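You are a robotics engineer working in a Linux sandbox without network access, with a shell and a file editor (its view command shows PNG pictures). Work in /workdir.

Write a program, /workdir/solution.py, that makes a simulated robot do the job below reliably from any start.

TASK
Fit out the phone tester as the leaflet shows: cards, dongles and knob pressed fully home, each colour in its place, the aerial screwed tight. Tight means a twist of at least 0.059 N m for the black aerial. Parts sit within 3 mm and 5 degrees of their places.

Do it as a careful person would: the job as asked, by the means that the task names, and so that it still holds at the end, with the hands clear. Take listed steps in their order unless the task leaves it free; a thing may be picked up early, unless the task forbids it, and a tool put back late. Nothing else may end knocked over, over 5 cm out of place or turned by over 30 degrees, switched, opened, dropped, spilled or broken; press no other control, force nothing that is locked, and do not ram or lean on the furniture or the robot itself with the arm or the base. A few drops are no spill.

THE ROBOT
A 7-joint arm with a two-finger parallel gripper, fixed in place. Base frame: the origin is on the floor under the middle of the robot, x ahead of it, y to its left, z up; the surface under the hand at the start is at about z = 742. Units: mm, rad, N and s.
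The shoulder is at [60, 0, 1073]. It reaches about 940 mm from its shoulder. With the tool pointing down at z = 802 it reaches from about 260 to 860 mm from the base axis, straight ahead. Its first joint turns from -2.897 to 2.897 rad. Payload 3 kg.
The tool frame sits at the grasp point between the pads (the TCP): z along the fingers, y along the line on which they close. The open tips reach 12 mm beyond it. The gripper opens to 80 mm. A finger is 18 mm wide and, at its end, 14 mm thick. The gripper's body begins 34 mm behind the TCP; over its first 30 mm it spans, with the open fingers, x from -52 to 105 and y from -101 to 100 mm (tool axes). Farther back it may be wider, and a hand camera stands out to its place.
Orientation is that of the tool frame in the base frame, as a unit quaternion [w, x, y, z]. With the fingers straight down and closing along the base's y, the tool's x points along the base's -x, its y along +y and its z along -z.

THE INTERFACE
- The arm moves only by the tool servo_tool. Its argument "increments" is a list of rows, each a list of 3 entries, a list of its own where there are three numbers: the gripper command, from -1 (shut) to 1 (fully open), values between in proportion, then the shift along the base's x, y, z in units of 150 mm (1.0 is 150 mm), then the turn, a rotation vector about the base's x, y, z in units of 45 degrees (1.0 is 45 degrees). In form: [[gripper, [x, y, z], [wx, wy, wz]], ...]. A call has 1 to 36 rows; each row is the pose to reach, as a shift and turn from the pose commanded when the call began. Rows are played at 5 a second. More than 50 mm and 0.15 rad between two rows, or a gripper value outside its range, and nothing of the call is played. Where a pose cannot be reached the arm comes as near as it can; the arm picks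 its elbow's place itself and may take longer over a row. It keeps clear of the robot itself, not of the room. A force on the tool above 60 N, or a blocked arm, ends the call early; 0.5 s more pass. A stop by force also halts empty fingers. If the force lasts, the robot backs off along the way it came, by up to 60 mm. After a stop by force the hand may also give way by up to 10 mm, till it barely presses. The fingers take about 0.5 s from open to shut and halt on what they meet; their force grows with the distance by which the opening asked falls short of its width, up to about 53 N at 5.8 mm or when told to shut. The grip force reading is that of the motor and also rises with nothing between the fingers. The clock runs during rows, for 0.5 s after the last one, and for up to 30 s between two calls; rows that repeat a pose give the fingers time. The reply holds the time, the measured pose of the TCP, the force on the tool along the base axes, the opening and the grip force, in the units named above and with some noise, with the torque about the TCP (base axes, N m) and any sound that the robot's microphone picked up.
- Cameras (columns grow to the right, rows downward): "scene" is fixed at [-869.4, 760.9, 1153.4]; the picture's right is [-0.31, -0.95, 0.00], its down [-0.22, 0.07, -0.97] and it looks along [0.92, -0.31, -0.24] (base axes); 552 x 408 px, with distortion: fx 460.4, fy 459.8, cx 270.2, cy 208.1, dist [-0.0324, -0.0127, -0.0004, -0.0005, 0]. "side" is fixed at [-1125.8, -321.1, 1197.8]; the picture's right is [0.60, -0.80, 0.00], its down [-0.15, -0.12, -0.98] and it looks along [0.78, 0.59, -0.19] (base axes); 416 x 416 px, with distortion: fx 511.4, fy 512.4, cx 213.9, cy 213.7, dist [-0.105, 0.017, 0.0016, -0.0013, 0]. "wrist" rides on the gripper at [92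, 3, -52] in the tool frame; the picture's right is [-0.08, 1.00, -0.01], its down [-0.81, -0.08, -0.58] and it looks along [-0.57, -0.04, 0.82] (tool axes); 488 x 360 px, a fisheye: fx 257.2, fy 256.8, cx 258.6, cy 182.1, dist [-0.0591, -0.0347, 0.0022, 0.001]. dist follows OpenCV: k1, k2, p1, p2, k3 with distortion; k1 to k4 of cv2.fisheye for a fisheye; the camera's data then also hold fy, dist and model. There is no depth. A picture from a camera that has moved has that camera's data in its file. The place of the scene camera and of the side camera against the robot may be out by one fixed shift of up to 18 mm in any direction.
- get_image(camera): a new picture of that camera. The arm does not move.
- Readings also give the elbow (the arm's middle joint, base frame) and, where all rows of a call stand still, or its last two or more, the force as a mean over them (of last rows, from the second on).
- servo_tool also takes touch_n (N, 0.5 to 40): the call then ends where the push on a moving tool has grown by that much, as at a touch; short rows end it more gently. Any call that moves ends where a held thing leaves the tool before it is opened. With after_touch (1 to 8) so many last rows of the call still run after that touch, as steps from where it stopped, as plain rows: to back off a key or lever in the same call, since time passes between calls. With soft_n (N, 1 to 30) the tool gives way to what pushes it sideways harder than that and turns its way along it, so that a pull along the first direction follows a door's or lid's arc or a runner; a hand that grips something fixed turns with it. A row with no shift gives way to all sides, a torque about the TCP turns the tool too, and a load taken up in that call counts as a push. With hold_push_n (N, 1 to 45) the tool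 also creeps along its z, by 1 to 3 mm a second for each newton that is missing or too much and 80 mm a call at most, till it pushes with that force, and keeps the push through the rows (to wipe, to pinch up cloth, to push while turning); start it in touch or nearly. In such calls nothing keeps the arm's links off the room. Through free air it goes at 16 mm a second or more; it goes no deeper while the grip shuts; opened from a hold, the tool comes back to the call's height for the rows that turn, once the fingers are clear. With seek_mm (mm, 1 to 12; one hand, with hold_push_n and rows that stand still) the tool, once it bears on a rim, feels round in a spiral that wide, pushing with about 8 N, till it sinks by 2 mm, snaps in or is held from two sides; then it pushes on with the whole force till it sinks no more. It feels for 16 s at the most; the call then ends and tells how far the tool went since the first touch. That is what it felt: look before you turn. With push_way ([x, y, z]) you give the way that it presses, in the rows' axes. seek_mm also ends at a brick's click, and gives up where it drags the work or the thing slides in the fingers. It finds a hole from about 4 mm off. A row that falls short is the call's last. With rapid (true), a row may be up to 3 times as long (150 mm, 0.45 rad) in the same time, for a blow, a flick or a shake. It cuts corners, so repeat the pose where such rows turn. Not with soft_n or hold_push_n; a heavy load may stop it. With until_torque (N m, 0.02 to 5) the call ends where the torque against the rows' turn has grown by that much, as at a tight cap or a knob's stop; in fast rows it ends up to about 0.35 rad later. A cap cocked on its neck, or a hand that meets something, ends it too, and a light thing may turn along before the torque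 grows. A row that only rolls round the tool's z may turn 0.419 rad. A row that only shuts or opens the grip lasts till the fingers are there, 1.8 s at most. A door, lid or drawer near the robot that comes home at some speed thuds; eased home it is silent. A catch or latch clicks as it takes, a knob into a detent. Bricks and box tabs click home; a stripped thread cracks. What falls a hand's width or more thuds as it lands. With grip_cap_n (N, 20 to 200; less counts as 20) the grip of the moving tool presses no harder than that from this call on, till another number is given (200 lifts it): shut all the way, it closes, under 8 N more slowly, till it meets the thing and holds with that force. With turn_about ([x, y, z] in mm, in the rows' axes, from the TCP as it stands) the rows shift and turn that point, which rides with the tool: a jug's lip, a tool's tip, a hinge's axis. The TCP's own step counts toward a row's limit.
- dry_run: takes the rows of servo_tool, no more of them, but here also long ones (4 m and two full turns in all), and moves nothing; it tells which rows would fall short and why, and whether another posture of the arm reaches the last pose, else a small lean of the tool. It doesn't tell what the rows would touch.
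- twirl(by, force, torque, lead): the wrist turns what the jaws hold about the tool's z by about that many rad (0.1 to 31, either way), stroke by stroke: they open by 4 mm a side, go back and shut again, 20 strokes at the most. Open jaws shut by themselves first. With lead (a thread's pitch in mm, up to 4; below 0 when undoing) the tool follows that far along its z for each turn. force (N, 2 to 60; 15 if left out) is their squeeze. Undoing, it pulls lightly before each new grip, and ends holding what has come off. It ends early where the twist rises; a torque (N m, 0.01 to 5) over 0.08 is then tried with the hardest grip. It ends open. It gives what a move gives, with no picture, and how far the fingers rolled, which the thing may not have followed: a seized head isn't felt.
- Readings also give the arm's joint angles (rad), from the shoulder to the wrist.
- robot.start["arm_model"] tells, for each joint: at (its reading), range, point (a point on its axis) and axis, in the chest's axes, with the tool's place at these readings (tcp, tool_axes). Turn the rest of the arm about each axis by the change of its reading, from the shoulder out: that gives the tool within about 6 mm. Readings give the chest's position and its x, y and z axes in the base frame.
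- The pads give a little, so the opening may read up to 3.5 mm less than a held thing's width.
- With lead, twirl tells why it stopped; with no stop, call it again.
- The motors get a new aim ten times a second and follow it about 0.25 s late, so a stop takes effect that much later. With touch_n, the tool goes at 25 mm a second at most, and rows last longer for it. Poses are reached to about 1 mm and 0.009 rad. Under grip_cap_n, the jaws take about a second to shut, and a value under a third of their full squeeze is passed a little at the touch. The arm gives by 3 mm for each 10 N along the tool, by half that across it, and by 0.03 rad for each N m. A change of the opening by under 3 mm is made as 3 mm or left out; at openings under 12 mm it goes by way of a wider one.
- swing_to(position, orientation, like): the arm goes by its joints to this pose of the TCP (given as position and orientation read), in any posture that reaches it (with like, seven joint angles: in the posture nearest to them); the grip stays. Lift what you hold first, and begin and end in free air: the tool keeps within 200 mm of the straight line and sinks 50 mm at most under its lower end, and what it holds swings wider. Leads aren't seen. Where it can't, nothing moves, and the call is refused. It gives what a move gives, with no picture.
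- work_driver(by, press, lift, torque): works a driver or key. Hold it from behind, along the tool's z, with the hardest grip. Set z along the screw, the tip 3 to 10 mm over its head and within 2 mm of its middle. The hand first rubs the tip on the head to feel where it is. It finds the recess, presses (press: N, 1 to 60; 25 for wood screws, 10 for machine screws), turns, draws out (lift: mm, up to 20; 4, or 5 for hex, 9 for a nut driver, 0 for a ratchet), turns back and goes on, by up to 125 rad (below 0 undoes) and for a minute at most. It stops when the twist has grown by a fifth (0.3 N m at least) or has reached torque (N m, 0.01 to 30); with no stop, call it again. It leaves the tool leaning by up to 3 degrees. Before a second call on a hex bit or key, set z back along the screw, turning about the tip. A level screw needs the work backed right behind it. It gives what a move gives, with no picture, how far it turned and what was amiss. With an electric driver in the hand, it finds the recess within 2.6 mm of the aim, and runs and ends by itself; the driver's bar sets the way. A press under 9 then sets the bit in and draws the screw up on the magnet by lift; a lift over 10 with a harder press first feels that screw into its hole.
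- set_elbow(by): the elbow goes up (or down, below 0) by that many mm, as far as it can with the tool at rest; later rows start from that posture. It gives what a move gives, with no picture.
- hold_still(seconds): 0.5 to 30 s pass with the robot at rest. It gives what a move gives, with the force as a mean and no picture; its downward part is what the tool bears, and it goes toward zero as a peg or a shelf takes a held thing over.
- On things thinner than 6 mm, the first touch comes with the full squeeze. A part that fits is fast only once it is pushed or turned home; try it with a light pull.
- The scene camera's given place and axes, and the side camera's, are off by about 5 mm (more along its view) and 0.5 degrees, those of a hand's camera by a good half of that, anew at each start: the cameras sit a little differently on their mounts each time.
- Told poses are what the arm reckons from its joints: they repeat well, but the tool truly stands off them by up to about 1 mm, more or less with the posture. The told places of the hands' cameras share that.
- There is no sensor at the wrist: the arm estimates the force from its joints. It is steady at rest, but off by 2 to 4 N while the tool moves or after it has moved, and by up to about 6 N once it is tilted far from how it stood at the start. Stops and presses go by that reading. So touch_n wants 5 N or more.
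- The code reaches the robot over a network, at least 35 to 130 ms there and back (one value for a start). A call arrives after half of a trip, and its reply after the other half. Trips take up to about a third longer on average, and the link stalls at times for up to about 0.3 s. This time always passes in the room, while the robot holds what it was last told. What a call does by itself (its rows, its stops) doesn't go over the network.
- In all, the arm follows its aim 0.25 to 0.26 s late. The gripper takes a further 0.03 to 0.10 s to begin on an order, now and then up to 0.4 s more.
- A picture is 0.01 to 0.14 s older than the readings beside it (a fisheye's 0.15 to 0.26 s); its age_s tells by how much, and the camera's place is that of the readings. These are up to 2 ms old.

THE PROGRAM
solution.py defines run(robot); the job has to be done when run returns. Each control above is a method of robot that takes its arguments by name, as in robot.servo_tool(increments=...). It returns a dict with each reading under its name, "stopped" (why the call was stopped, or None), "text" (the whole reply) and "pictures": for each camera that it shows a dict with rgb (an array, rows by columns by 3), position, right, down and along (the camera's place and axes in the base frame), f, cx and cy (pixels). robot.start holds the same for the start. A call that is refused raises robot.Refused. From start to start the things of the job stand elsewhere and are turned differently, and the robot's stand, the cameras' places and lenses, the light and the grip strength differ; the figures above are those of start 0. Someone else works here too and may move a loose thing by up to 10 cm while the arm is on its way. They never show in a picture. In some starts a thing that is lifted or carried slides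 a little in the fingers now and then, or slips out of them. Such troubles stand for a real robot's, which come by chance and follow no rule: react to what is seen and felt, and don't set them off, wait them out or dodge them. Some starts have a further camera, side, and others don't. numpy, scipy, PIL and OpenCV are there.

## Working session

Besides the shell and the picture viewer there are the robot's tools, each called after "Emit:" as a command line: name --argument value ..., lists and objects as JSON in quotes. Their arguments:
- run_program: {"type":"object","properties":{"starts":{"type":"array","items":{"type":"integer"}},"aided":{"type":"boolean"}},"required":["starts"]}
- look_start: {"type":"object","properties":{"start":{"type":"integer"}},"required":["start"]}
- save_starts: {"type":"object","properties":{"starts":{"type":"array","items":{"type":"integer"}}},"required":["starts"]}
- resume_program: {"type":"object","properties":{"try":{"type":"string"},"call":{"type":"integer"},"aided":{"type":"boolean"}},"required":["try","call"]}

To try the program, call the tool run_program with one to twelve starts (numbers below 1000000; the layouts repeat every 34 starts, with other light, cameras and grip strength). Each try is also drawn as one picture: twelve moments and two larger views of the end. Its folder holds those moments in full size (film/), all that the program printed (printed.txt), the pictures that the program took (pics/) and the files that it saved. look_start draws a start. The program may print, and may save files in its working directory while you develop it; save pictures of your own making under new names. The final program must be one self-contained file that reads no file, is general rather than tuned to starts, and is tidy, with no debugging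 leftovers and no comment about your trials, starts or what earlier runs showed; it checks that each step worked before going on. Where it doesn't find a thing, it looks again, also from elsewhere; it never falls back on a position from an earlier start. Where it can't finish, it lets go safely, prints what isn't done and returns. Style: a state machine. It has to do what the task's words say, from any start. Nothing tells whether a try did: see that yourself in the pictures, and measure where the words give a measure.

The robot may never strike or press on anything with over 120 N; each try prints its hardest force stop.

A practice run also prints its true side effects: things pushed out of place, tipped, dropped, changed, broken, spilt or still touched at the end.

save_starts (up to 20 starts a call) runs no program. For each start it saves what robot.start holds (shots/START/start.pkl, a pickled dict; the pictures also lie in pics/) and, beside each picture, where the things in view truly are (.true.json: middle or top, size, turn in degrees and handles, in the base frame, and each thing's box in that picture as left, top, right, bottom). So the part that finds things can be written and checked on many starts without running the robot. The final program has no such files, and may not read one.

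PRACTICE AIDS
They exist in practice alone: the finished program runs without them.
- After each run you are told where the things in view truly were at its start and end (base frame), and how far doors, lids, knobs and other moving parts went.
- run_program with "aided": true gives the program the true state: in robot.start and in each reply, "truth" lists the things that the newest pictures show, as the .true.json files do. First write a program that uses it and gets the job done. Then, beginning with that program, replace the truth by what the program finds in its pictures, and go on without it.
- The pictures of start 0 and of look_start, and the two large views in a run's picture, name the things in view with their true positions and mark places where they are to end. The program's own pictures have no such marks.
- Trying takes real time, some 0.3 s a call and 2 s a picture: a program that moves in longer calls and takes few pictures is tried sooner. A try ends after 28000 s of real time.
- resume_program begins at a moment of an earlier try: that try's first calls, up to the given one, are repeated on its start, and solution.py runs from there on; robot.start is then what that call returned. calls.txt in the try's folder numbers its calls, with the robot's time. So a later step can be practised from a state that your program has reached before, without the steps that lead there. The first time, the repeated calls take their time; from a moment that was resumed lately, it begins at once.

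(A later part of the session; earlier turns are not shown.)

```bash
cd /workdir && cat src/70_job.py
```

```text
# ---------------------------------------------------------------------------------------------
# The job
# ---------------------------------------------------------------------------------------------

TIGHTENING_TORQUE = 0.09
CLEAR_SPOT = (0, -80, 230)              # in the tester's frame
MOST_SETBACKS, MOST_STEPS = 10, 90      # for each part

# Aim in the tester's frame, turn from straight ahead, pitch and distance of the survey's views.
SURVEY = (((0, 90, 0), 0, 0.3, 400), ((-130, -30, 0), 50, -0.2, 330), ((0, 0, BOARD), 80, 0.3, 220),
          ((0, 0, BOARD), 0, -0.4, 190), ((0, 0, BOARD), -70, 0, 200), ((130, -30, 0), -50, -0.2, 330),
          ((0, 0, 0), 0, -0.25, 380))


class State(Enum):
    LOCATE = auto()
    SURVEY = auto()
    INVENTORY = auto()
    CHOOSE = auto()
    FIND = auto()
    SWEEP = auto()
    PICK = auto()
    CARRY = auto()
    LAY = auto()
    INSERT = auto()
    PRESS = auto()
    SCREW = auto()
    RECOVER = auto()
    WITHDRAW = auto()
    END = auto()


class Job:
    """Each state is a method of its name, which returns the next state or raises a Setback."""

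    def __init__(self, robot):
        self.arm, self.scene, self.state = Arm(robot), Scene(), State.LOCATE
        self.leaflet, self.views = None, []
        self.part, self.place, self.stroke = None, None, None
        self.grasp, self.hold = None, None      # as it was taken, and as it was last seen
        self.steps, self.setbacks = Counter(), Counter()
        self.tries, self.just_found = 0, None

    def run(self):
        while self.state is not State.END:
            state = self.state
            try:
                self.state = getattr(self, state.name.lower())()
            except Exception as setback:        # a refusal or a failed fit is a setback too
                print(f"{state.name} {self.part.name if self.part else 'bench'}: {setback}")
                self.setbacks[self.part] += 1
                self.state = State.RECOVER
            self.steps[self.part] += 1
            if state is State.WITHDRAW:
                self.state = State.END
            elif self.setbacks[self.part] >= MOST_SETBACKS or self.steps[self.part] >= MOST_STEPS:
                self.state = State.WITHDRAW
        left = [part.name for part in self.pending] if self.scene.parts else ["everything"]
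        print(f"Not done: {', '.join(left)}." if left else "The tester is fitted out.")

    # Means that the states share

    @property
    def pending(self):
        return [part for part in self.scene.parts if part.status is not Status.FITTED]

    @property
    def holding(self):
        return self.part is not None and self.part.status is Status.HELD

    def space(self, part=None):
        return Space(self.arm, self.scene, part)

    def follow(self, route):
        if not route:
            raise Setback("there is no free way")
        self.arm.move(*route)
        self.arm.raise_elbow()

    def travel(self, goal):
        space, grasp = self.space(), self.grasp if self.holding else None
        self.follow(space.route(goal, grasp) or self.unwind() and space.route(goal, grasp))

    def unwind(self):
        """Turns the wrist back, well over the bench, if it has turned over; tells whether it did."""
        arm = self.arm
        if not arm.is_wound:
            return False
        here, spot = arm.pose, self.scene.tester.world(CLEAR_SPOT)
        for rise, share in itertools.product((1, 0.8, 0.6), (1, 0.5, 0)):
            high = here.raised(rise * max(spot[2] - here.origin[2], 0))
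            way = high, high.shifted(share * (spot - high.origin) * (1, 1, 0))
            if arm.can_follow(way):
                arm.move(*way)
                arm.swing_over(spot)
                return True
        return False

    def look(self, target, turn, pitch, distance, earlier=()):
        """A view of the target, from as nearly that side as there is room for, and unlike the
        earlier ones. Each setback moves the viewpoint a little."""
        arm, space, gazes = self.arm, self.space(), []
        self.unwind()
        arm.jaws(WIDE_OPEN)
        heading = self.scene.tester.yaw + QUARTER + turn + 0.25 * np.sin(2 * self.setbacks[self.part])
        for swerve, tilt, back in itertools.product(np.arange(-180, 180, 20) * DEG, (0, 0.2, -0.2, 0.4, 0.6),
                                                    (0, 50, 120)):
            axes = hand_axes(heading + swerve, pitch + tilt)
            gaze = Pose(target - axes @ arm.camera.world((0, 0, distance + back)), axes)
            repeats = any(view.camera.axes[:, 2] @ axes @ arm.camera.axes[:, 2] > 0.88 for view in earlier)
            gazes.append((abs(swerve) + 2 * abs(tilt) + 0.006 * back + 3 * repeats, gaze))
        routes = (space.route(gaze) for _, gaze in ranked(gazes) if space.gap(gaze, WIDE_OPEN) > 18)
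        self.follow(next(filter(None, routes), None))
        return arm.view()

    def look_round(self, target, distance):
        views = []
        for turn in np.array([-95, 0, 95]) * DEG * np.sign(self.arm.posture(self.arm.pose).roll):
            views.append(self.look(target, turn, 0, distance, views))
        return views

    def hover(self, tool, opening):
        """Goes over the part and checks that it is still there. Gives the tool's pose for it."""
        part = self.part
        self.arm.jaws(opening + 18)
        self.travel(backed_off(tool))
        outline = part.kind.outline if part.pose.tilt <= STANDING else part.kind.whole_outline
        found = refit([part.contrasted(self.arm.view())], part.pose, outline, Pose.level(tool.origin),
                      doubt(1.5, 1.5), self.scene.bodies(part))
        shift = found.pose.origin - part.pose.origin
        if found.support > 0.35 and length(shift) < 3.5:
            part.pose, tool = part.pose.shifted(shift / 2), tool.shifted(shift / 2)
        elif found.visible > 20 and part is not self.just_found:
            raise Setback("it is not where it was")
        self.just_found = None
        self.arm.jaws(opening)
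        return tool

    def close_in(self, tool):
        if self.arm.move(tool, stride=5, touch_n=10):
            raise Setback("the hand met something")
        self.arm.settle(tool)

    def let_go(self, status):
        self.part.pose, self.part.status = self.arm.pose.carrying(self.hold.held), status
        self.arm.jaws(self.grasp.opening)
        self.arm.move(backed_off(self.arm.pose), stride=10, rest=1)

    def put_down(self):
        arm = self.arm
        arm.move(arm.pose.raised(self.scene.tester.origin[2] - arm.pose.origin[2]), stride=2, touch_n=6)
        self.let_go(Status.LOST)

    # The states

    def locate(self):
        """Finds the tester, looking round the robot if it is not in sight."""
        arm, self.scene = self.arm, Scene()
        first = bearing(arm.pose.origin - arm.shoulder)
        tester = spot_tester(arm.view())
        for turn in np.array([0, -40, 40, -80, -120]) * DEG:
            if tester is None:
                spot = arm.shoulder + 510 * towards(first + turn)
                spot[2] = ROUGH_BENCH_HEIGHT + 300
                self.travel(Pose(spot, hand_axes(first + turn)))
                tester = spot_tester(arm.view())
        if tester is None:
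            raise Setback("the tester was not found")
        self.scene.tester = tester
        return State.SURVEY

    def survey(self):
        """Views the bench from all sides, and sets the camera's mount right on the tester."""
        scene, tester = self.scene, self.scene.tester
        self.views, self.leaflet = [], None
        for aim, turn, pitch, distance in SURVEY:
            self.views.append(self.look(tester.world(aim), turn * DEG, pitch, distance))
            if self.leaflet is None:
                self.leaflet = find_leaflet(self.views[0], tester).sure("the leaflet")
                scene.fixtures = [Body(sheet_of(self.leaflet), SHEET)]
        for spread, wide in ((doubt(8, 8, 6, yaw=1.5, size=0.02), True), (doubt(1, 1, 1), False)):
            fits = [fit([view], tester, tester_outline, spread, wide=wide) for view in self.views]
            traces = [found.traces[0] for found in fits if found.support > 0.7]
            if len(traces) < 4:
                raise Setback("the tester was not seen well")
            tester = calibrate(traces, tester, self.arm.mount)
        self.leaflet = find_leaflet(self.views[0], tester).sure("the leaflet")
        scene.tester = tester
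        scene.fixtures = [Body(sheet_of(self.leaflet), SHEET), Body(tester, TESTER_CASE),
                          Body(tester, TESTER_FITTINGS)]
        return State.INVENTORY

    def inventory(self):
        """Reads the leaflet, and lists each part with where it is and where it belongs."""
        scene, tester, views, parts = self.scene, self.scene.tester, self.views, []
        views.append(self.look(sheet_of(self.leaflet).world((*PLAN_MIDDLE, 0)),
                               wrap(self.leaflet.yaw - tester.yaw), 0.15, 240))
        white, plan = read_plan(views[-1], self.leaflet)

        def add(kind, name, pose, spot, turn=0.0, colour=None):
            paints = [colour if paint is None else white / PAPER * paint for paint in kind.paints]
            home = Place(tester.child((*spot, kind.home), turn), kind.turns,
                         tester.scale * (kind.mouth - kind.home))
            parts.append(Part(kind, name, paints, home, pose))

        def screens():
            return scene.fixtures + [Body(part.pose, part.kind.solids) for part in parts]

        for kind in (CARD, DONGLE):
            rack = find_rack(views, tester, kind, screens()).sure(f"the {kind.name}s' rack")
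            stock = read_rack(views, rack, kind, white)
            scene.fixtures.append(Body(rack, kind.rack))
            scene.seats[kind] = [Place(pose, 2, rack.scale * (kind.rack[0].high[2] - kind.rest))
                                 for pose, _ in stock.values()]
            farthest_first = -1 if tester.local(rack.origin)[0] < 0 else 1
            for name, spot, turn in plan[kind][::farthest_first]:
                pose, colour = stock[name]
                add(kind, f"{name} {kind.name}", pose, spot, turn, colour)
        greys = [view.sorted_against(white * STEEL) for view in views]
        for kind, spot, its_views in ((KNOB, SHAFT, greys), (AERIAL, STUD, views)):
            found = find_standing(its_views, tester.child(kind.rest * UP), 380, kind, screens())
            add(kind, kind.name, found.sure(f"the {kind.name}", 0.55), spot)
        scene.fixtures.append(Body(parts[-1].pose.child(-AERIAL.rest * UP), AERIAL_STAND))
        scene.seats[AERIAL] = [Place(parts[-1].pose, AERIAL.turns, 0)]
        scene.parts = parts
        return State.CHOOSE

    def choose(self):
        """Chooses the part of the leaflet's present step to deal with next, and how."""
        pending = self.pending
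        for part in sorted(pending, key=lambda part: (part.status is not Status.LOST,
                                                      not part.sits_in(part.home),
                                                      not self.scene.is_loose(part))):
            self.part, space = part, self.space(part)
            if part.status is Status.LOST:
                return State.FIND
            if part.sits_in(part.home):
                return State.SCREW if part.kind is AERIAL else State.PRESS
            leg = part.kind is pending[0].kind and space.way_home(part.pose)
            if not leg and self.scene.is_loose(part) and not space.later().way_home(part.pose):
                leg = space.way_aside()
                self.stroke = not leg and part.pose.tilt > STANDING and space.sweep()
                if self.stroke:
                    return State.SWEEP
            if leg:
                self.grasp, self.place = leg
                return State.PICK
        if pending:
            self.part = pending[0]
            raise Setback("there is no room to grasp it")
        return State.WITHDRAW

    def find(self):
        """Looks for a part round where it was last, and then all over the bench."""
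        part, scene = self.part, self.scene

        def ground(point):
            return replace(scene.tester, origin=np.append(point[:2], scene.tester.origin[2]))

        def best_pose(views, spot, half_width):
            finder = find_knob if part.kind is KNOB else find_part
            return finder(views, ground(spot), half_width, part, scene.bodies(), scene.free_seats(part))

        all_over = [scene.tester.world((x, -30, 0)) for x in (-150, 150)]
        for aims, distance, half_width in (([part.pose.origin], 290, 160), (all_over, 360, 380)):
            views = [view for aim in aims for view in self.look_round(ground(aim).origin, distance)]
            middle = best_pose(views, np.mean(aims, axis=0), half_width)[1].world(part.kind.middle)
            merit, pose = best_pose(views + self.look_round(middle, 190), middle, 65)
            self.note = merit
            if merit > 0.8 - 0.03 * self.setbacks[part]:
                part.pose, part.status, self.just_found = pose, Status.WAITING, part
                return State.CHOOSE
        raise Setback("it was not found")

    def sweep(self):
        """Moves a part that the fingers cannot get round toward the open."""
        arm, part, stroke = self.arm, self.part, self.stroke
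        part.misgrips.append(part.pose.within(stroke.start))
        arm.jaws(0)
        self.travel(stroke.start.raised(HOVER))
        self.close_in(stroke.start.raised(8 * stroke.drags))
        if not stroke.drags:
            arm.move(stroke.start.shifted(stroke.shift), stride=5, touch_n=8)
        elif arm.move(stroke.start.raised(-6), stride=1.5, touch_n=6):
            arm.move(*[arm.pose] * 4, arm.pose.shifted(stroke.shift), stride=4, hold_push_n=8, push_way=[0, 0, -1])
        part.pose, part.status = part.pose.shifted(stroke.shift), Status.LOST
        arm.move(arm.pose.shifted(HOVER * UP - 4 * stroke.way), stride=10)
        return State.FIND

    def pick(self):
        """Takes the part, and lifts it off its seat."""
        arm, part, grasp = self.arm, self.part, self.grasp
        tool = self.hover(part.pose.holder(grasp.held), grasp.opening)
        shallow = grasp.bite < 6
        part.misgrips.append(grasp.held)
        self.close_in(backed_off(tool, 4 * shallow))
        if shallow:
            arm.move(backed_off(tool, -4), stride=1, touch_n=5)
        offset = (part.pose.within(arm.pose).origin - grasp.held.origin) * (1, 0, 1)
        arm.jaws(0)
        if not (grasp.width - 4 if self.place.steady else 0.6) < arm.opening < grasp.width + 3.5:
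            raise Setback("the jaws did not close on it")
        part.misgrips.pop()
        self.grasp, part.status = replace(grasp, held=grasp.held.shifted(offset)), Status.HELD
        self.hold, self.tries = self.grasp, 0
        arm.move(tool.raised(HOVER), stride=8, rest=1)
        return State.CARRY

    def carry(self):
        """Brings the part over its place, and looks whether it has slid down in the fingers.
        Whether it has also turned is harder to see, and is asked only once it has not gone in."""
        arm, grasp, place = self.arm, self.grasp, self.place
        self.tries += 1
        self.travel(self.space().placing(grasp, place)[1].raised(place.depth + 20))
        if not place.steady:
            return State.LAY
        view = self.part.contrasted(arm.view())
        frame, spread = ((view.tool, doubt(x=2, y=0.3, z=2.5, pitch=4)) if self.tries == 2
                         else (Pose.level(view.tool.origin), doubt(x=0.6, y=0.6, z=4)))
        found = refit([view], view.tool.carrying(grasp.held), grasp.kind.outline, frame, spread)
        held = found.pose.within(view.tool)
        has_slid = found.support > 0.6 and length(held.origin - grasp.held.origin) > 4
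        self.hold = replace(grasp, held=held) if has_slid else grasp
        return State.INSERT

    def lay(self):
        """Lays the part down in the open, to be taken anew."""
        self.put_down()
        return State.FIND

    def insert(self):
        """Feels the part into its place. In its home, a push fit is pressed till it snaps."""
        arm, part, place = self.arm, self.part, self.place
        _, tool = self.space().placing(self.hold, place)
        self.close_in(tool.raised(place.depth + 8))
        unloaded, arm.snapped = arm.force, False
        arm.move(tool.raised(-4), stride=1.5, touch_n=6)
        if place.depth and not arm.snapped and arm.pose.origin[2] > tool.origin[2] + 2 and not arm.seek():
            raise Setback("it did not go in")
        push_fit = place is part.home and part.kind is not AERIAL
        if push_fit and not arm.snapped:
            arm.press(unloaded, 44, tool.origin[2] - 4 - length(self.hold.held.origin - self.grasp.held.origin))
            if not arm.snapped and abs((arm.pose.origin - tool.origin) @ place.pose.axes[:, 1]) > 3:
                raise Setback("it went down beside its place")
        self.let_go(Status.FITTED if arm.snapped else Status.LOST if push_fit else Status.WAITING)
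        return State.CHOOSE

    def press(self):
        """Presses a part that stands in its home with the shut fingertips."""
        arm, part = self.arm, self.part
        tool = self.space(part).over(part.home.pose.world(part.kind.top * UP) + FINGERTIP * UP, 0)
        arm.jaws(0)
        self.travel(tool.raised(part.home.depth + 12))
        unloaded, arm.snapped = arm.force, False
        arm.move(tool.raised(-4), stride=1.5, touch_n=6)
        arm.press(unloaded, 48, tool.origin[2] - 4)
        height = arm.pose.origin[2] - tool.origin[2]
        arm.move(tool.raised(HOVER), stride=10)
        if not arm.snapped and abs(height) > 1.5:
            raise Setback("it did not go home")
        part.pose, part.status = part.home.pose, Status.FITTED
        return State.CHOOSE

    def screw(self):
        """Turns the aerial on its stud till it takes the torque. Where the hand cannot stand
        upright so far out, it cranks, and twirls only a little to feel the torque."""
        arm, part = self.arm, self.part
        point = part.home.pose.world(AERIAL.grip * UP)
        outward = bearing(point - arm.shoulder)
        far = arm.posture(Pose(point, hand_axes(outward))).slack < 1
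        tool = Pose(point, hand_axes(outward + 0.3, 5.5 * DEG)) if far else self.space(part).over(point, 20)
        self.hover(tool, 20)
        self.close_in(tool)
        for _ in range(5):
            if far:
                arm.crank(point, 4)
            arm.settle(tool)
            if arm.twirl(0.6 if far else 10, TIGHTENING_TORQUE, THREAD_PITCH):
                part.pose, part.status = part.home.pose, Status.FITTED
                arm.jaws(24)
                arm.move(arm.pose.raised(HOVER), stride=10)
                return State.CHOOSE
        raise Setback("it did not get tight")

    def recover(self):
        """Backs off. A part that is still held is tried again or laid down, any other is looked for."""
        arm, part = self.arm, self.part
        if part is None:
            return State.LOCATE
        if self.holding and arm.opening < 1:
            back = part.pose.origin - arm.pose.origin
            part.pose = replace(part.pose, origin=arm.pose.origin + unit(back) * min(length(back), 80))
        if not self.holding or arm.opening < 1:
            part.status = Status.LOST
            arm.jaws(max(arm.asked_opening, arm.opening + 12))
        if arm.pose.origin[2] < self.scene.tester.origin[2] + 130:
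            arm.move(backed_off(arm.pose), stride=8)
        if self.holding and self.tries >= 3:
            part.misgrips.append(self.grasp.held)
            space = self.space()
            self.place = min(self.scene.lying_places(part.kind, arm.pose.carrying(self.grasp.held)),
                             key=lambda place: space.placing(self.grasp, place)[0])
        return State.CARRY if self.holding else State.FIND

    def withdraw(self):
        """Sets down what is still held, and takes the hand clear."""
        arm, tester = self.arm, self.scene.tester
        if self.holding:
            self.put_down()
        if tester:
            spot = tester.world(CLEAR_SPOT)
            self.travel(Pose(spot, hand_axes(bearing(spot - arm.shoulder))))
        return State.END


def run(robot):
    Job(robot).run()
```

```bash
cd /workdir && cat src/00_head.py src/50_arm.py src/20_models.py
```

```text
"""Fits out the phone tester as its leaflet shows: cards, dongles, knob, aerial.

Everything is found with the wrist camera, by fitting the outlines of simple solids to the
pictures. A state machine (class Job, at the end) takes the parts one by one, and checks each
step by sight, force, depth or sound. Units: mm, rad, N and s.
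"""
import copy
import itertools
from collections import Counter
from dataclasses import dataclass, field, replace
from enum import Enum, auto
from functools import lru_cache
from typing import Callable

import cv2
import numpy as np
from scipy.ndimage import gaussian_filter
from scipy.optimize import linear_sum_assignment
from scipy.spatial import ConvexHull
from scipy.spatial.transform import Rotation

UP = np.array([0.0, 0.0, 1.0])
QUARTER = np.pi / 2
DEG = np.pi / 180


class Setback(Exception):
    """A step did not work out."""


# ---------------------------------------------------------------------------------------------
# The arm
# ---------------------------------------------------------------------------------------------

WIDE_OPEN = 80.0
UPPER_ARM, LOWER_ARM, FOREARM_KINK = 326.6, 392.8, 12.1 * DEG
HAND_LENGTH, WRIST_OFFSET = 207.0, 88.0
ARM_SPANS = (240.0, 716.5)
MOST_ROWS = 36


def hand_axes(heading, pitch=0.0, roll=0.0):
    """Fingers down and the camera facing the heading; a positive pitch raises its gaze."""
    return rotation(heading * UP) @ rotation((0, -pitch, 0)) @ rotation((roll, 0, 0)) * (-1, 1, -1)


@dataclass(frozen=True, eq=False)
class Posture:
    """How the arm stands, with its elbow up, for a pose of the tool."""
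    forearm: Pose
    roll: float      # of the last joint from the middle of its range, but for the tool's lean
    slack: float     # from the arm's limits: positive with a margin, -1 at them


class Arm:
    """Moves the robot by poses of its tool, and keeps its latest reading."""

    def __init__(self, robot):
        self.robot, self.reading, self.mount = robot, robot.start, Mount()
        model = robot.start["arm_model"]
        self.shoulder = np.add(robot.start["chest position"], model["point"][1])
        self.middle_roll, self.most_roll = np.mean(model["range"][6]), np.ptp(model["range"][6]) / 2
        self.camera = told_camera(robot.start["pictures"]["wrist"]).within(self.pose)
        self.asked_opening = WIDE_OPEN
        self.snapped = False

    @property
    def pose(self):
        return tool_pose(self.reading)

    @property
    def opening(self):
        return self.reading["width"]

    @property
    def force(self):
        return np.array(self.reading.get("mean force", self.reading["ft_force"]), float)

    @property
    def is_wound(self):
        """Whether a far lean of the tool has turned the wrist over."""
        return abs(self.reading["joint angles"][4]) > 1.1

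    def forearm(self, tool, roughly):
        """The forearm's pose, given roughly its direction, toward which the wrist is bent."""
        z = tool.axes[:, 2]
        wrist = tool.origin - HAND_LENGTH * z - WRIST_OFFSET * unit(roughly - (roughly @ z) * z)
        reach = wrist - self.shoulder
        cosine = (LOWER_ARM ** 2 + reach @ reach - UPPER_ARM ** 2) / (2 * LOWER_ARM * length(reach))
        dip = np.arccos(min(cosine, 1)) - np.arcsin(unit(reach)[2]) + FOREARM_KINK
        return Pose(wrist, rotation(bearing(reach) * UP) @ rotation((0, dip, 0)))

    def posture(self, tool):
        x, y, z = tool.axes.T
        straight = self.forearm(tool, tool.origin - self.shoulder + 200 * UP)
        forearm = self.forearm(tool, self.forearm(tool, straight.axes[:, 0]).axes[:, 0])
        outward = rotation(swing(-UP, z)) @ towards(bearing(forearm.origin - self.shoulder))
        roll, bent = (np.arctan2(way @ y, -way @ x) for way in (outward, forearm.axes[:, 0]))
        roll, added = wrap(roll - self.middle_roll), np.clip(wrap(bent - roll), -1.1, 1.1)
        span = length(forearm.origin - self.shoulder)
        slack = min(span - ARM_SPANS[0], (ARM_SPANS[1] - span) / 3,
                    (self.most_roll - max(abs(roll), abs(roll + added))) / 0.08 - 1,
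                    (0.5 - z @ straight.axes[:, 2]) / 0.04)
        return Posture(forearm, roll, slack)

    def upright_between(self, start, goal):
        """The pose with the fingers down that lies half way between two poses."""
        point = (start.origin + goal.origin) / 2
        roll = (self.posture(start).roll + self.posture(goal).roll) / 2
        return Pose(point, hand_axes(bearing(point - self.shoulder) - roll - self.middle_roll))

    def path(self, waypoints, stride, turn):
        """Poses from the first waypoint on, turning the way that the last joint allows."""
        poses = []
        for start, goal in zip(waypoints, waypoints[1:]):
            tilt, shift = swing(start.axes[:, 2], goal.axes[:, 2]), goal.origin - start.origin
            first, last, untwisted = (self.posture(pose).roll for pose in
                                      (start, goal, Pose(goal.origin, rotation(tilt) @ start.axes)))
            twist = last - first - wrap(untwisted - first)
            count = int(max(length(shift) / stride, np.hypot(length(tilt), twist) / turn)) + 1
            poses += [Pose(start.origin + share * shift,
                           rotation(share * tilt) @ start.axes @ rotation(share * twist * UP))
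                      for share in np.arange(1, count + 1) / count]
        return poses

    def rows(self, poses, since):
        rows, turn = [], np.zeros(3)
        for pose in poses:
            short = rotation_vector(pose.axes @ since.axes.T)
            turn = short if length(short - turn) < np.pi else short - 2 * np.pi * unit(short)
            rows.append([2 * self.asked_opening / WIDE_OPEN - 1,
                         ((pose.origin - since.origin) / 150).tolist(), (turn / (45 * DEG)).tolist()])
        return rows

    def can_follow(self, waypoints):
        poses = self.path([self.pose, *waypoints], 150, 0.5)
        return "would fall short" not in self.robot.dry_run(increments=self.rows(poses, self.pose))

    def note(self, reading):
        """Keeps a reading, and gives the reason why its call was stopped, if it was."""
        self.reading = reading
        self.snapped |= "snap" in str(reading.get("heard"))
        return reading["stopped"] or ""

    def move(self, *waypoints, stride=35.0, rest=2, **touch):
        """Goes through the waypoints. With touch_n, tells whether it stopped at a touch."""
        since = self.pose
        poses = self.path([since, *waypoints], stride, 0.14)
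        poses += poses[-1:] * rest
        for first in range(0, len(poses), MOST_ROWS):
            some = poses[first:first + MOST_ROWS]
            stopped = self.note(self.robot.servo_tool(increments=self.rows(some, since), **touch))
            if any(key.startswith("out of reach") for key in self.reading):
                raise Setback("the arm fell short")
            if "left the tool" in stopped:
                raise Setback("it slipped out of the fingers")
            if stopped and not touch:
                raise Setback(f"the arm was {stopped}")
            if stopped:
                return True
            since = some[-1]
        return False

    def settle(self, goal):
        """Takes out what is left of the way to a pose."""
        for _ in range(2):
            left = goal.within(self.pose)
            if length(left.origin) > 0.4 or length(rotation_vector(left.axes)) > 0.006:
                self.move(goal, stride=10)

    def raise_elbow(self):
        """Puts the elbow back up if it has wandered to one side."""
        if abs(self.posture(self.pose).forearm.local(self.reading["elbow"])[1]) > 70:
            self.note(self.robot.set_elbow(by=300))

    def swing_over(self, point):
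        """Swings into the usual posture, with the fingers down at this point."""
        heading = bearing(point - self.shoulder)
        turn = np.roll(Rotation.from_matrix(hand_axes(heading)).as_quat(), 1)
        self.note(self.robot.swing_to(position=point.tolist(), orientation=turn.tolist(),
                                      like=[heading, 0.2, 0, 2, 0, 0.9, 0]))

    def jaws(self, opening):
        opening = float(min(opening, WIDE_OPEN))
        if opening != self.asked_opening:
            self.asked_opening = opening
            self.move(self.pose, rest=1)

    def view(self):
        picture = self.robot.get_image(camera="wrist")["pictures"]["wrist"]
        return View(picture, told_camera(picture).holder(self.camera), self.opening, self.mount)

    def seek(self):
        """Feels round for the hole under the held thing, and tells whether it found one."""
        stopped = self.note(self.robot.servo_tool(increments=self.rows([self.pose] * 3, self.pose),
                                                  hold_push_n=10, seek_mm=5, push_way=[0, 0, -1]))
        return self.snapped or "it sank" in stopped

    def press(self, unloaded, most_force, lowest):
        """Presses down in steps, giving way sideways, till something snaps; then eases off."""
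        start, asked = self.pose.origin, np.zeros(3)
        for _ in range(30):
            load = self.force - unloaded
            if self.snapped or load[2] > most_force or self.pose.origin[2] < lowest:
                break
            step = np.append(0.12 * load[:2], -2.0)
            asked += step
            self.move(self.pose.shifted(step))
        self.move(self.pose.shifted(self.pose.origin - start - asked), stride=5)

    def crank(self, point, strokes):
        """Screws down what stands upright at this point, with the hand leaning outward all along."""
        outward, opening = bearing(point - self.shoulder), self.asked_opening
        arc = [Pose(point, hand_axes(outward + turn * DEG, 12 * DEG)) for turn in range(63, -64, -7)]
        for _ in range(strokes):
            self.settle(arc[0])
            self.jaws(0)
            self.move(*arc)
            self.jaws(opening)

    def twirl(self, angle, torque, lead):
        """Screws down what stands between the jaws, and tells whether that took the torque."""
        return "rose to the torque" in self.note(
            self.robot.twirl(by=angle, force=30, torque=torque, lead=lead))


# ---------------------------------------------------------------------------------------------
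# The things of the job at their nominal size. Each frame has its origin under the thing's middle.
# ---------------------------------------------------------------------------------------------

ROUGH_BENCH_HEIGHT = 742.0

# The tester: x runs along its rows of sockets, y from the dongles' row to the cards' row.
BOARD = 26.2
BOARD_SIZE = (192.0, 122.0)
COLUMNS = (-76.0, -40.0, -4.0, 32.0)
CARD_ROW, DONGLE_ROW = 30.0, -34.0
SHAFT, STUD = (74.0, -30.0), (74.0, 36.0)
CARD_SOCKETS = tuple(Box.upright(9.2, 37.7, BOARD, BOARD + 9.4, x, CARD_ROW) for x in COLUMNS)
USB_SOCKETS = tuple(Box.upright(11.2, 18.7, BOARD, BOARD + 10.2, x, DONGLE_ROW) for x in COLUMNS)
TESTER_CASE = (Box.upright(200, 130, 0, BOARD), Box.upright(240, 24, 0, 5))
TESTER_FITTINGS = (*CARD_SOCKETS, *USB_SOCKETS, Box.upright(8, 8, BOARD, BOARD + 16.5, *SHAFT),
                   Box.upright(8, 8, BOARD, BOARD + 15, *STUD))

# The racks: y runs along the row of seats.
SEATS = (-69.0, -23.0, 23.0, 69.0)
CARD_RACK = (Box.upright(55.7, 183.6, 0, 24.3),)
DONGLE_RACK = (Box.upright(39.7, 183.5, 0, 16.5),)

# The leaflet: x runs along its foot; its drawings are given on the leaning sheet.
LEAFLET_SLOPE = 60 * DEG
SHEET = (Box((-224, 224), (0, 325), (-2, 0)),)
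PLAN_MIDDLE, PLAN_SCALE = (134.75, 73.5), 0.6
DARK_DRAWINGS = (rectangle(*PLAN_MIDDLE, 119.5, 78),
                 [(-99, 81), (-99, 69), (1, 23), (46, 66), (46, 78), (-55, 122)],
                 [(-212, 218), (-142, 188), (-112, 215), (-112, 223), (-177, 252)])


# Colours as they look beside paper of this brightness.
PAPER = 235
CARD_COLOURS = {"green": (53, 105, 70), "red": (140, 56, 58),
                "black": (52, 53, 55), "blue": (58, 84, 145)}
DONGLE_COLOURS = {"yellow": (200, 172, 60), "orange": (198, 104, 54),
                  "white": (215, 215, 210), "purple": (98, 66, 140)}
BLACK, WHITE, GOLD, STEEL = (45, 45, 46), (215, 215, 205), (175, 130, 50), (170, 172, 180)


@dataclass(frozen=True, eq=False)
class Kind:
    """A kind of part. It stands along z, and is widest along x; a card's tab is at +x."""
    name: str
    solids: tuple
    paints: tuple        # of the solids; None is the part's own colour
    outline: Callable    # as it stands
    grip: float          # height of the grasp point over the foot of a part that stands,
    fallen_grips: tuple  # and of one that has fallen over
    widths: tuple        # between the jaws, when they close along y and along x
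    turns: int           # in so many equal turns it fits its place
    rest: float          # height of its foot over the bench where it waits,
    mouth: float         # where it first meets its place on the tester,
    home: float          # and where it is fully home
    inset: float = 0.0   # how far beyond the TCP the grasp point lies
    rack: tuple = ()
    palette: dict = None

    @property
    def top(self):
        return self.solids[0].high[2]

    @property
    def middle(self):
        return (self.top + (len(self.solids) > 1) * self.solids[-1].high[2]) / 2 * UP

    @property
    def is_round(self):
        return self.widths[0] == self.widths[1]

    def whole_outline(self, eye):
        """The outline in any pose. Of the knob it has the faces' rims and the bore as well."""
        lines, slant = [outline_of(self.solids)(eye)], unit(eye - self.middle)[2]
        if self is KNOB and abs(slant) > 0.3:
            rim = ring(*self.solids[0].ends[int(slant > 0)], ANY_TONE, 26)
            lines += [rim.only(rim.outward @ eye > 11)] + [ring(2.7, 0, DARKER, 16)] * int(slant < 0)
        return Edges.join(lines)

    def settled(self, pose, height):
        """How the part comes to rest when it is let go at this pose on a level of this height."""
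        middle = pose.world(self.middle)
        for _ in range(4):
            faces = ConvexHull(Body(pose, self.solids).corners() - middle).equations
            pose = pose.turned(swing(faces[(faces[:, 2] / faces[:, 3]).argmax(), :3], -UP), middle)
        return pose.raised(height - Body(pose, self.solids).corners()[:, 2].min())


def ring(radius, height, tone, count):
    ways = towards(np.linspace(0, 2 * np.pi, count, endpoint=False))
    return Edges.of(radius * ways + height * UP, np.cross(UP, ways), ways, tone)


def knob_outline(eye):
    """The knob's side mirrors the bench, but its top is a pale grey."""
    return ring(10.2, 15.7, GREYER, 30 * int(unit(eye - 16 * UP)[2] > 0.2))


CARD_SOLIDS = (Box.upright(40.2, 6.9, 39.3, 48.8), Box((13.3, 20.2), (-3.7, 3.7), (38, 49.6)),
               Box.upright(39.4, 1.6, 9, 39.3), Box.upright(30, 1.6, 0, 9))
DONGLE_SOLIDS = (Box.upright(17.5, 8.2, 10.8, 48.9), Box.upright(12, 4.5, 0, 10.8))
AERIAL_SOLIDS = (Cylinder(4.6, 31, 77, 3.8), Cylinder(5.7, 9, 31), Cylinder(6.8, 0, 9))

CARD = Kind("card", CARD_SOLIDS, (None, WHITE, None, GOLD), outline_of(CARD_SOLIDS),
            grip=44.5, fallen_grips=(44, 49), widths=(7, 40), turns=1,
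            rest=4.3, mouth=BOARD + 9.4, home=BOARD + 1, rack=CARD_RACK, palette=CARD_COLOURS)
DONGLE = Kind("dongle", DONGLE_SOLIDS, (None, STEEL), outline_of(DONGLE_SOLIDS),
              grip=43, fallen_grips=(36, 44), widths=(9, 18), turns=2,
              rest=6.5, mouth=BOARD + 10.2, home=BOARD + 1, rack=DONGLE_RACK,
              palette=DONGLE_COLOURS)
KNOB = Kind("knob", (Cylinder(11, 0, 16, 10),), (STEEL,), knob_outline,
            grip=11, fallen_grips=(11,), widths=(21.5, 21.5), turns=24,
            rest=0, mouth=BOARD + 16.5, home=BOARD + 4.5, inset=6.5)
AERIAL = Kind("aerial", AERIAL_SOLIDS, (BLACK, BLACK, GOLD), outline_of(AERIAL_SOLIDS[:2], DARKER),
              grip=68, fallen_grips=(42, 56, 68), widths=(8.5, 8.5), turns=24,
              rest=5, mouth=BOARD + 15, home=BOARD + 6)
AERIAL_STAND = (Cylinder(16, 0, 4),)
THREAD_PITCH = 0.7


def top_rim(box, tone, spacing):
    return Edges.polygon(rectangle(*box.middle[:2], *2 * box.half[:2]), box.high[2], tone, spacing)


def tester_outline(eye):
    """The blue board has little red in it, and more blue than its chips."""
    lines = [Edges.polygon(rectangle(0, 0, *BOARD_SIZE), BOARD, (-1, 0, 0), 9)]
    for x, slot, usb in zip(COLUMNS, CARD_SOCKETS, USB_SOCKETS):
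        rim = top_rim(slot, (1, 0, 0), 3)
        lines += [rim.only(((eye - rim.points) * rim.outward).sum(axis=1) < 0),
                  top_rim(usb, (1, 0, 0), 3),
                  Edges.polygon(rectangle(x + 14.8, 3.8, 12.6, 12.5), BOARD, (1, 0, -1), 4)]
    edges = Edges.join(lines)
    covered = np.any([box.hides(eye, edges.points, 1) for box in CARD_SOCKETS + USB_SOCKETS], axis=0)
    return edges.only(~covered | (edges.points[:, 2] > BOARD + 1))


def sheet_of(leaflet):
    return replace(leaflet, axes=leaflet.axes @ rotation((LEAFLET_SLOPE, 0, 0)))


def leaflet_outline(_eye):
    flat = Edges.join(Edges.polygon(corners, 0, DARKER, 6) for corners in DARK_DRAWINGS)
    return flat.placed(sheet_of(Pose.level((0, 0, 0))))


# The hand, in the tool's frame, and the forearm, along whose x the wrist lies.
FINGERTIP = 11.5


@lru_cache
def fingers(opening):
    inner = opening / 2
    steps = (((0, 14), (-6, FINGERTIP)), ((3, 20), (-14, -6)), ((3, 26), (-36, -14)))
    return tuple(Box((-9.5, 9.5), side * (inner + np.array(ys)), zs)
                 for side in (-1, 1) for ys, zs in steps)


PALM = (Box((-21, 21), (-97, 97), (-42, -35)), Box((-26, 26), (-101, 101), (-100, -41)))
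HAND = (*PALM, Box((-52, 0), (-23, 23), (-90, -45)), Box((-72, 0), (-72, 72), (-130, -98)),
        Box((-55, 55), (-55, 55), (-260, -100)),
        Box((0, 70), (-14, 14), (-125, -75)), Box((70, 100), (-14, 14), (-100, -58)))
CAMERA_RADIUS = 18.0
FOREARM = (Box((-280, 55), (-130, 130), (-60, 60)),)
```

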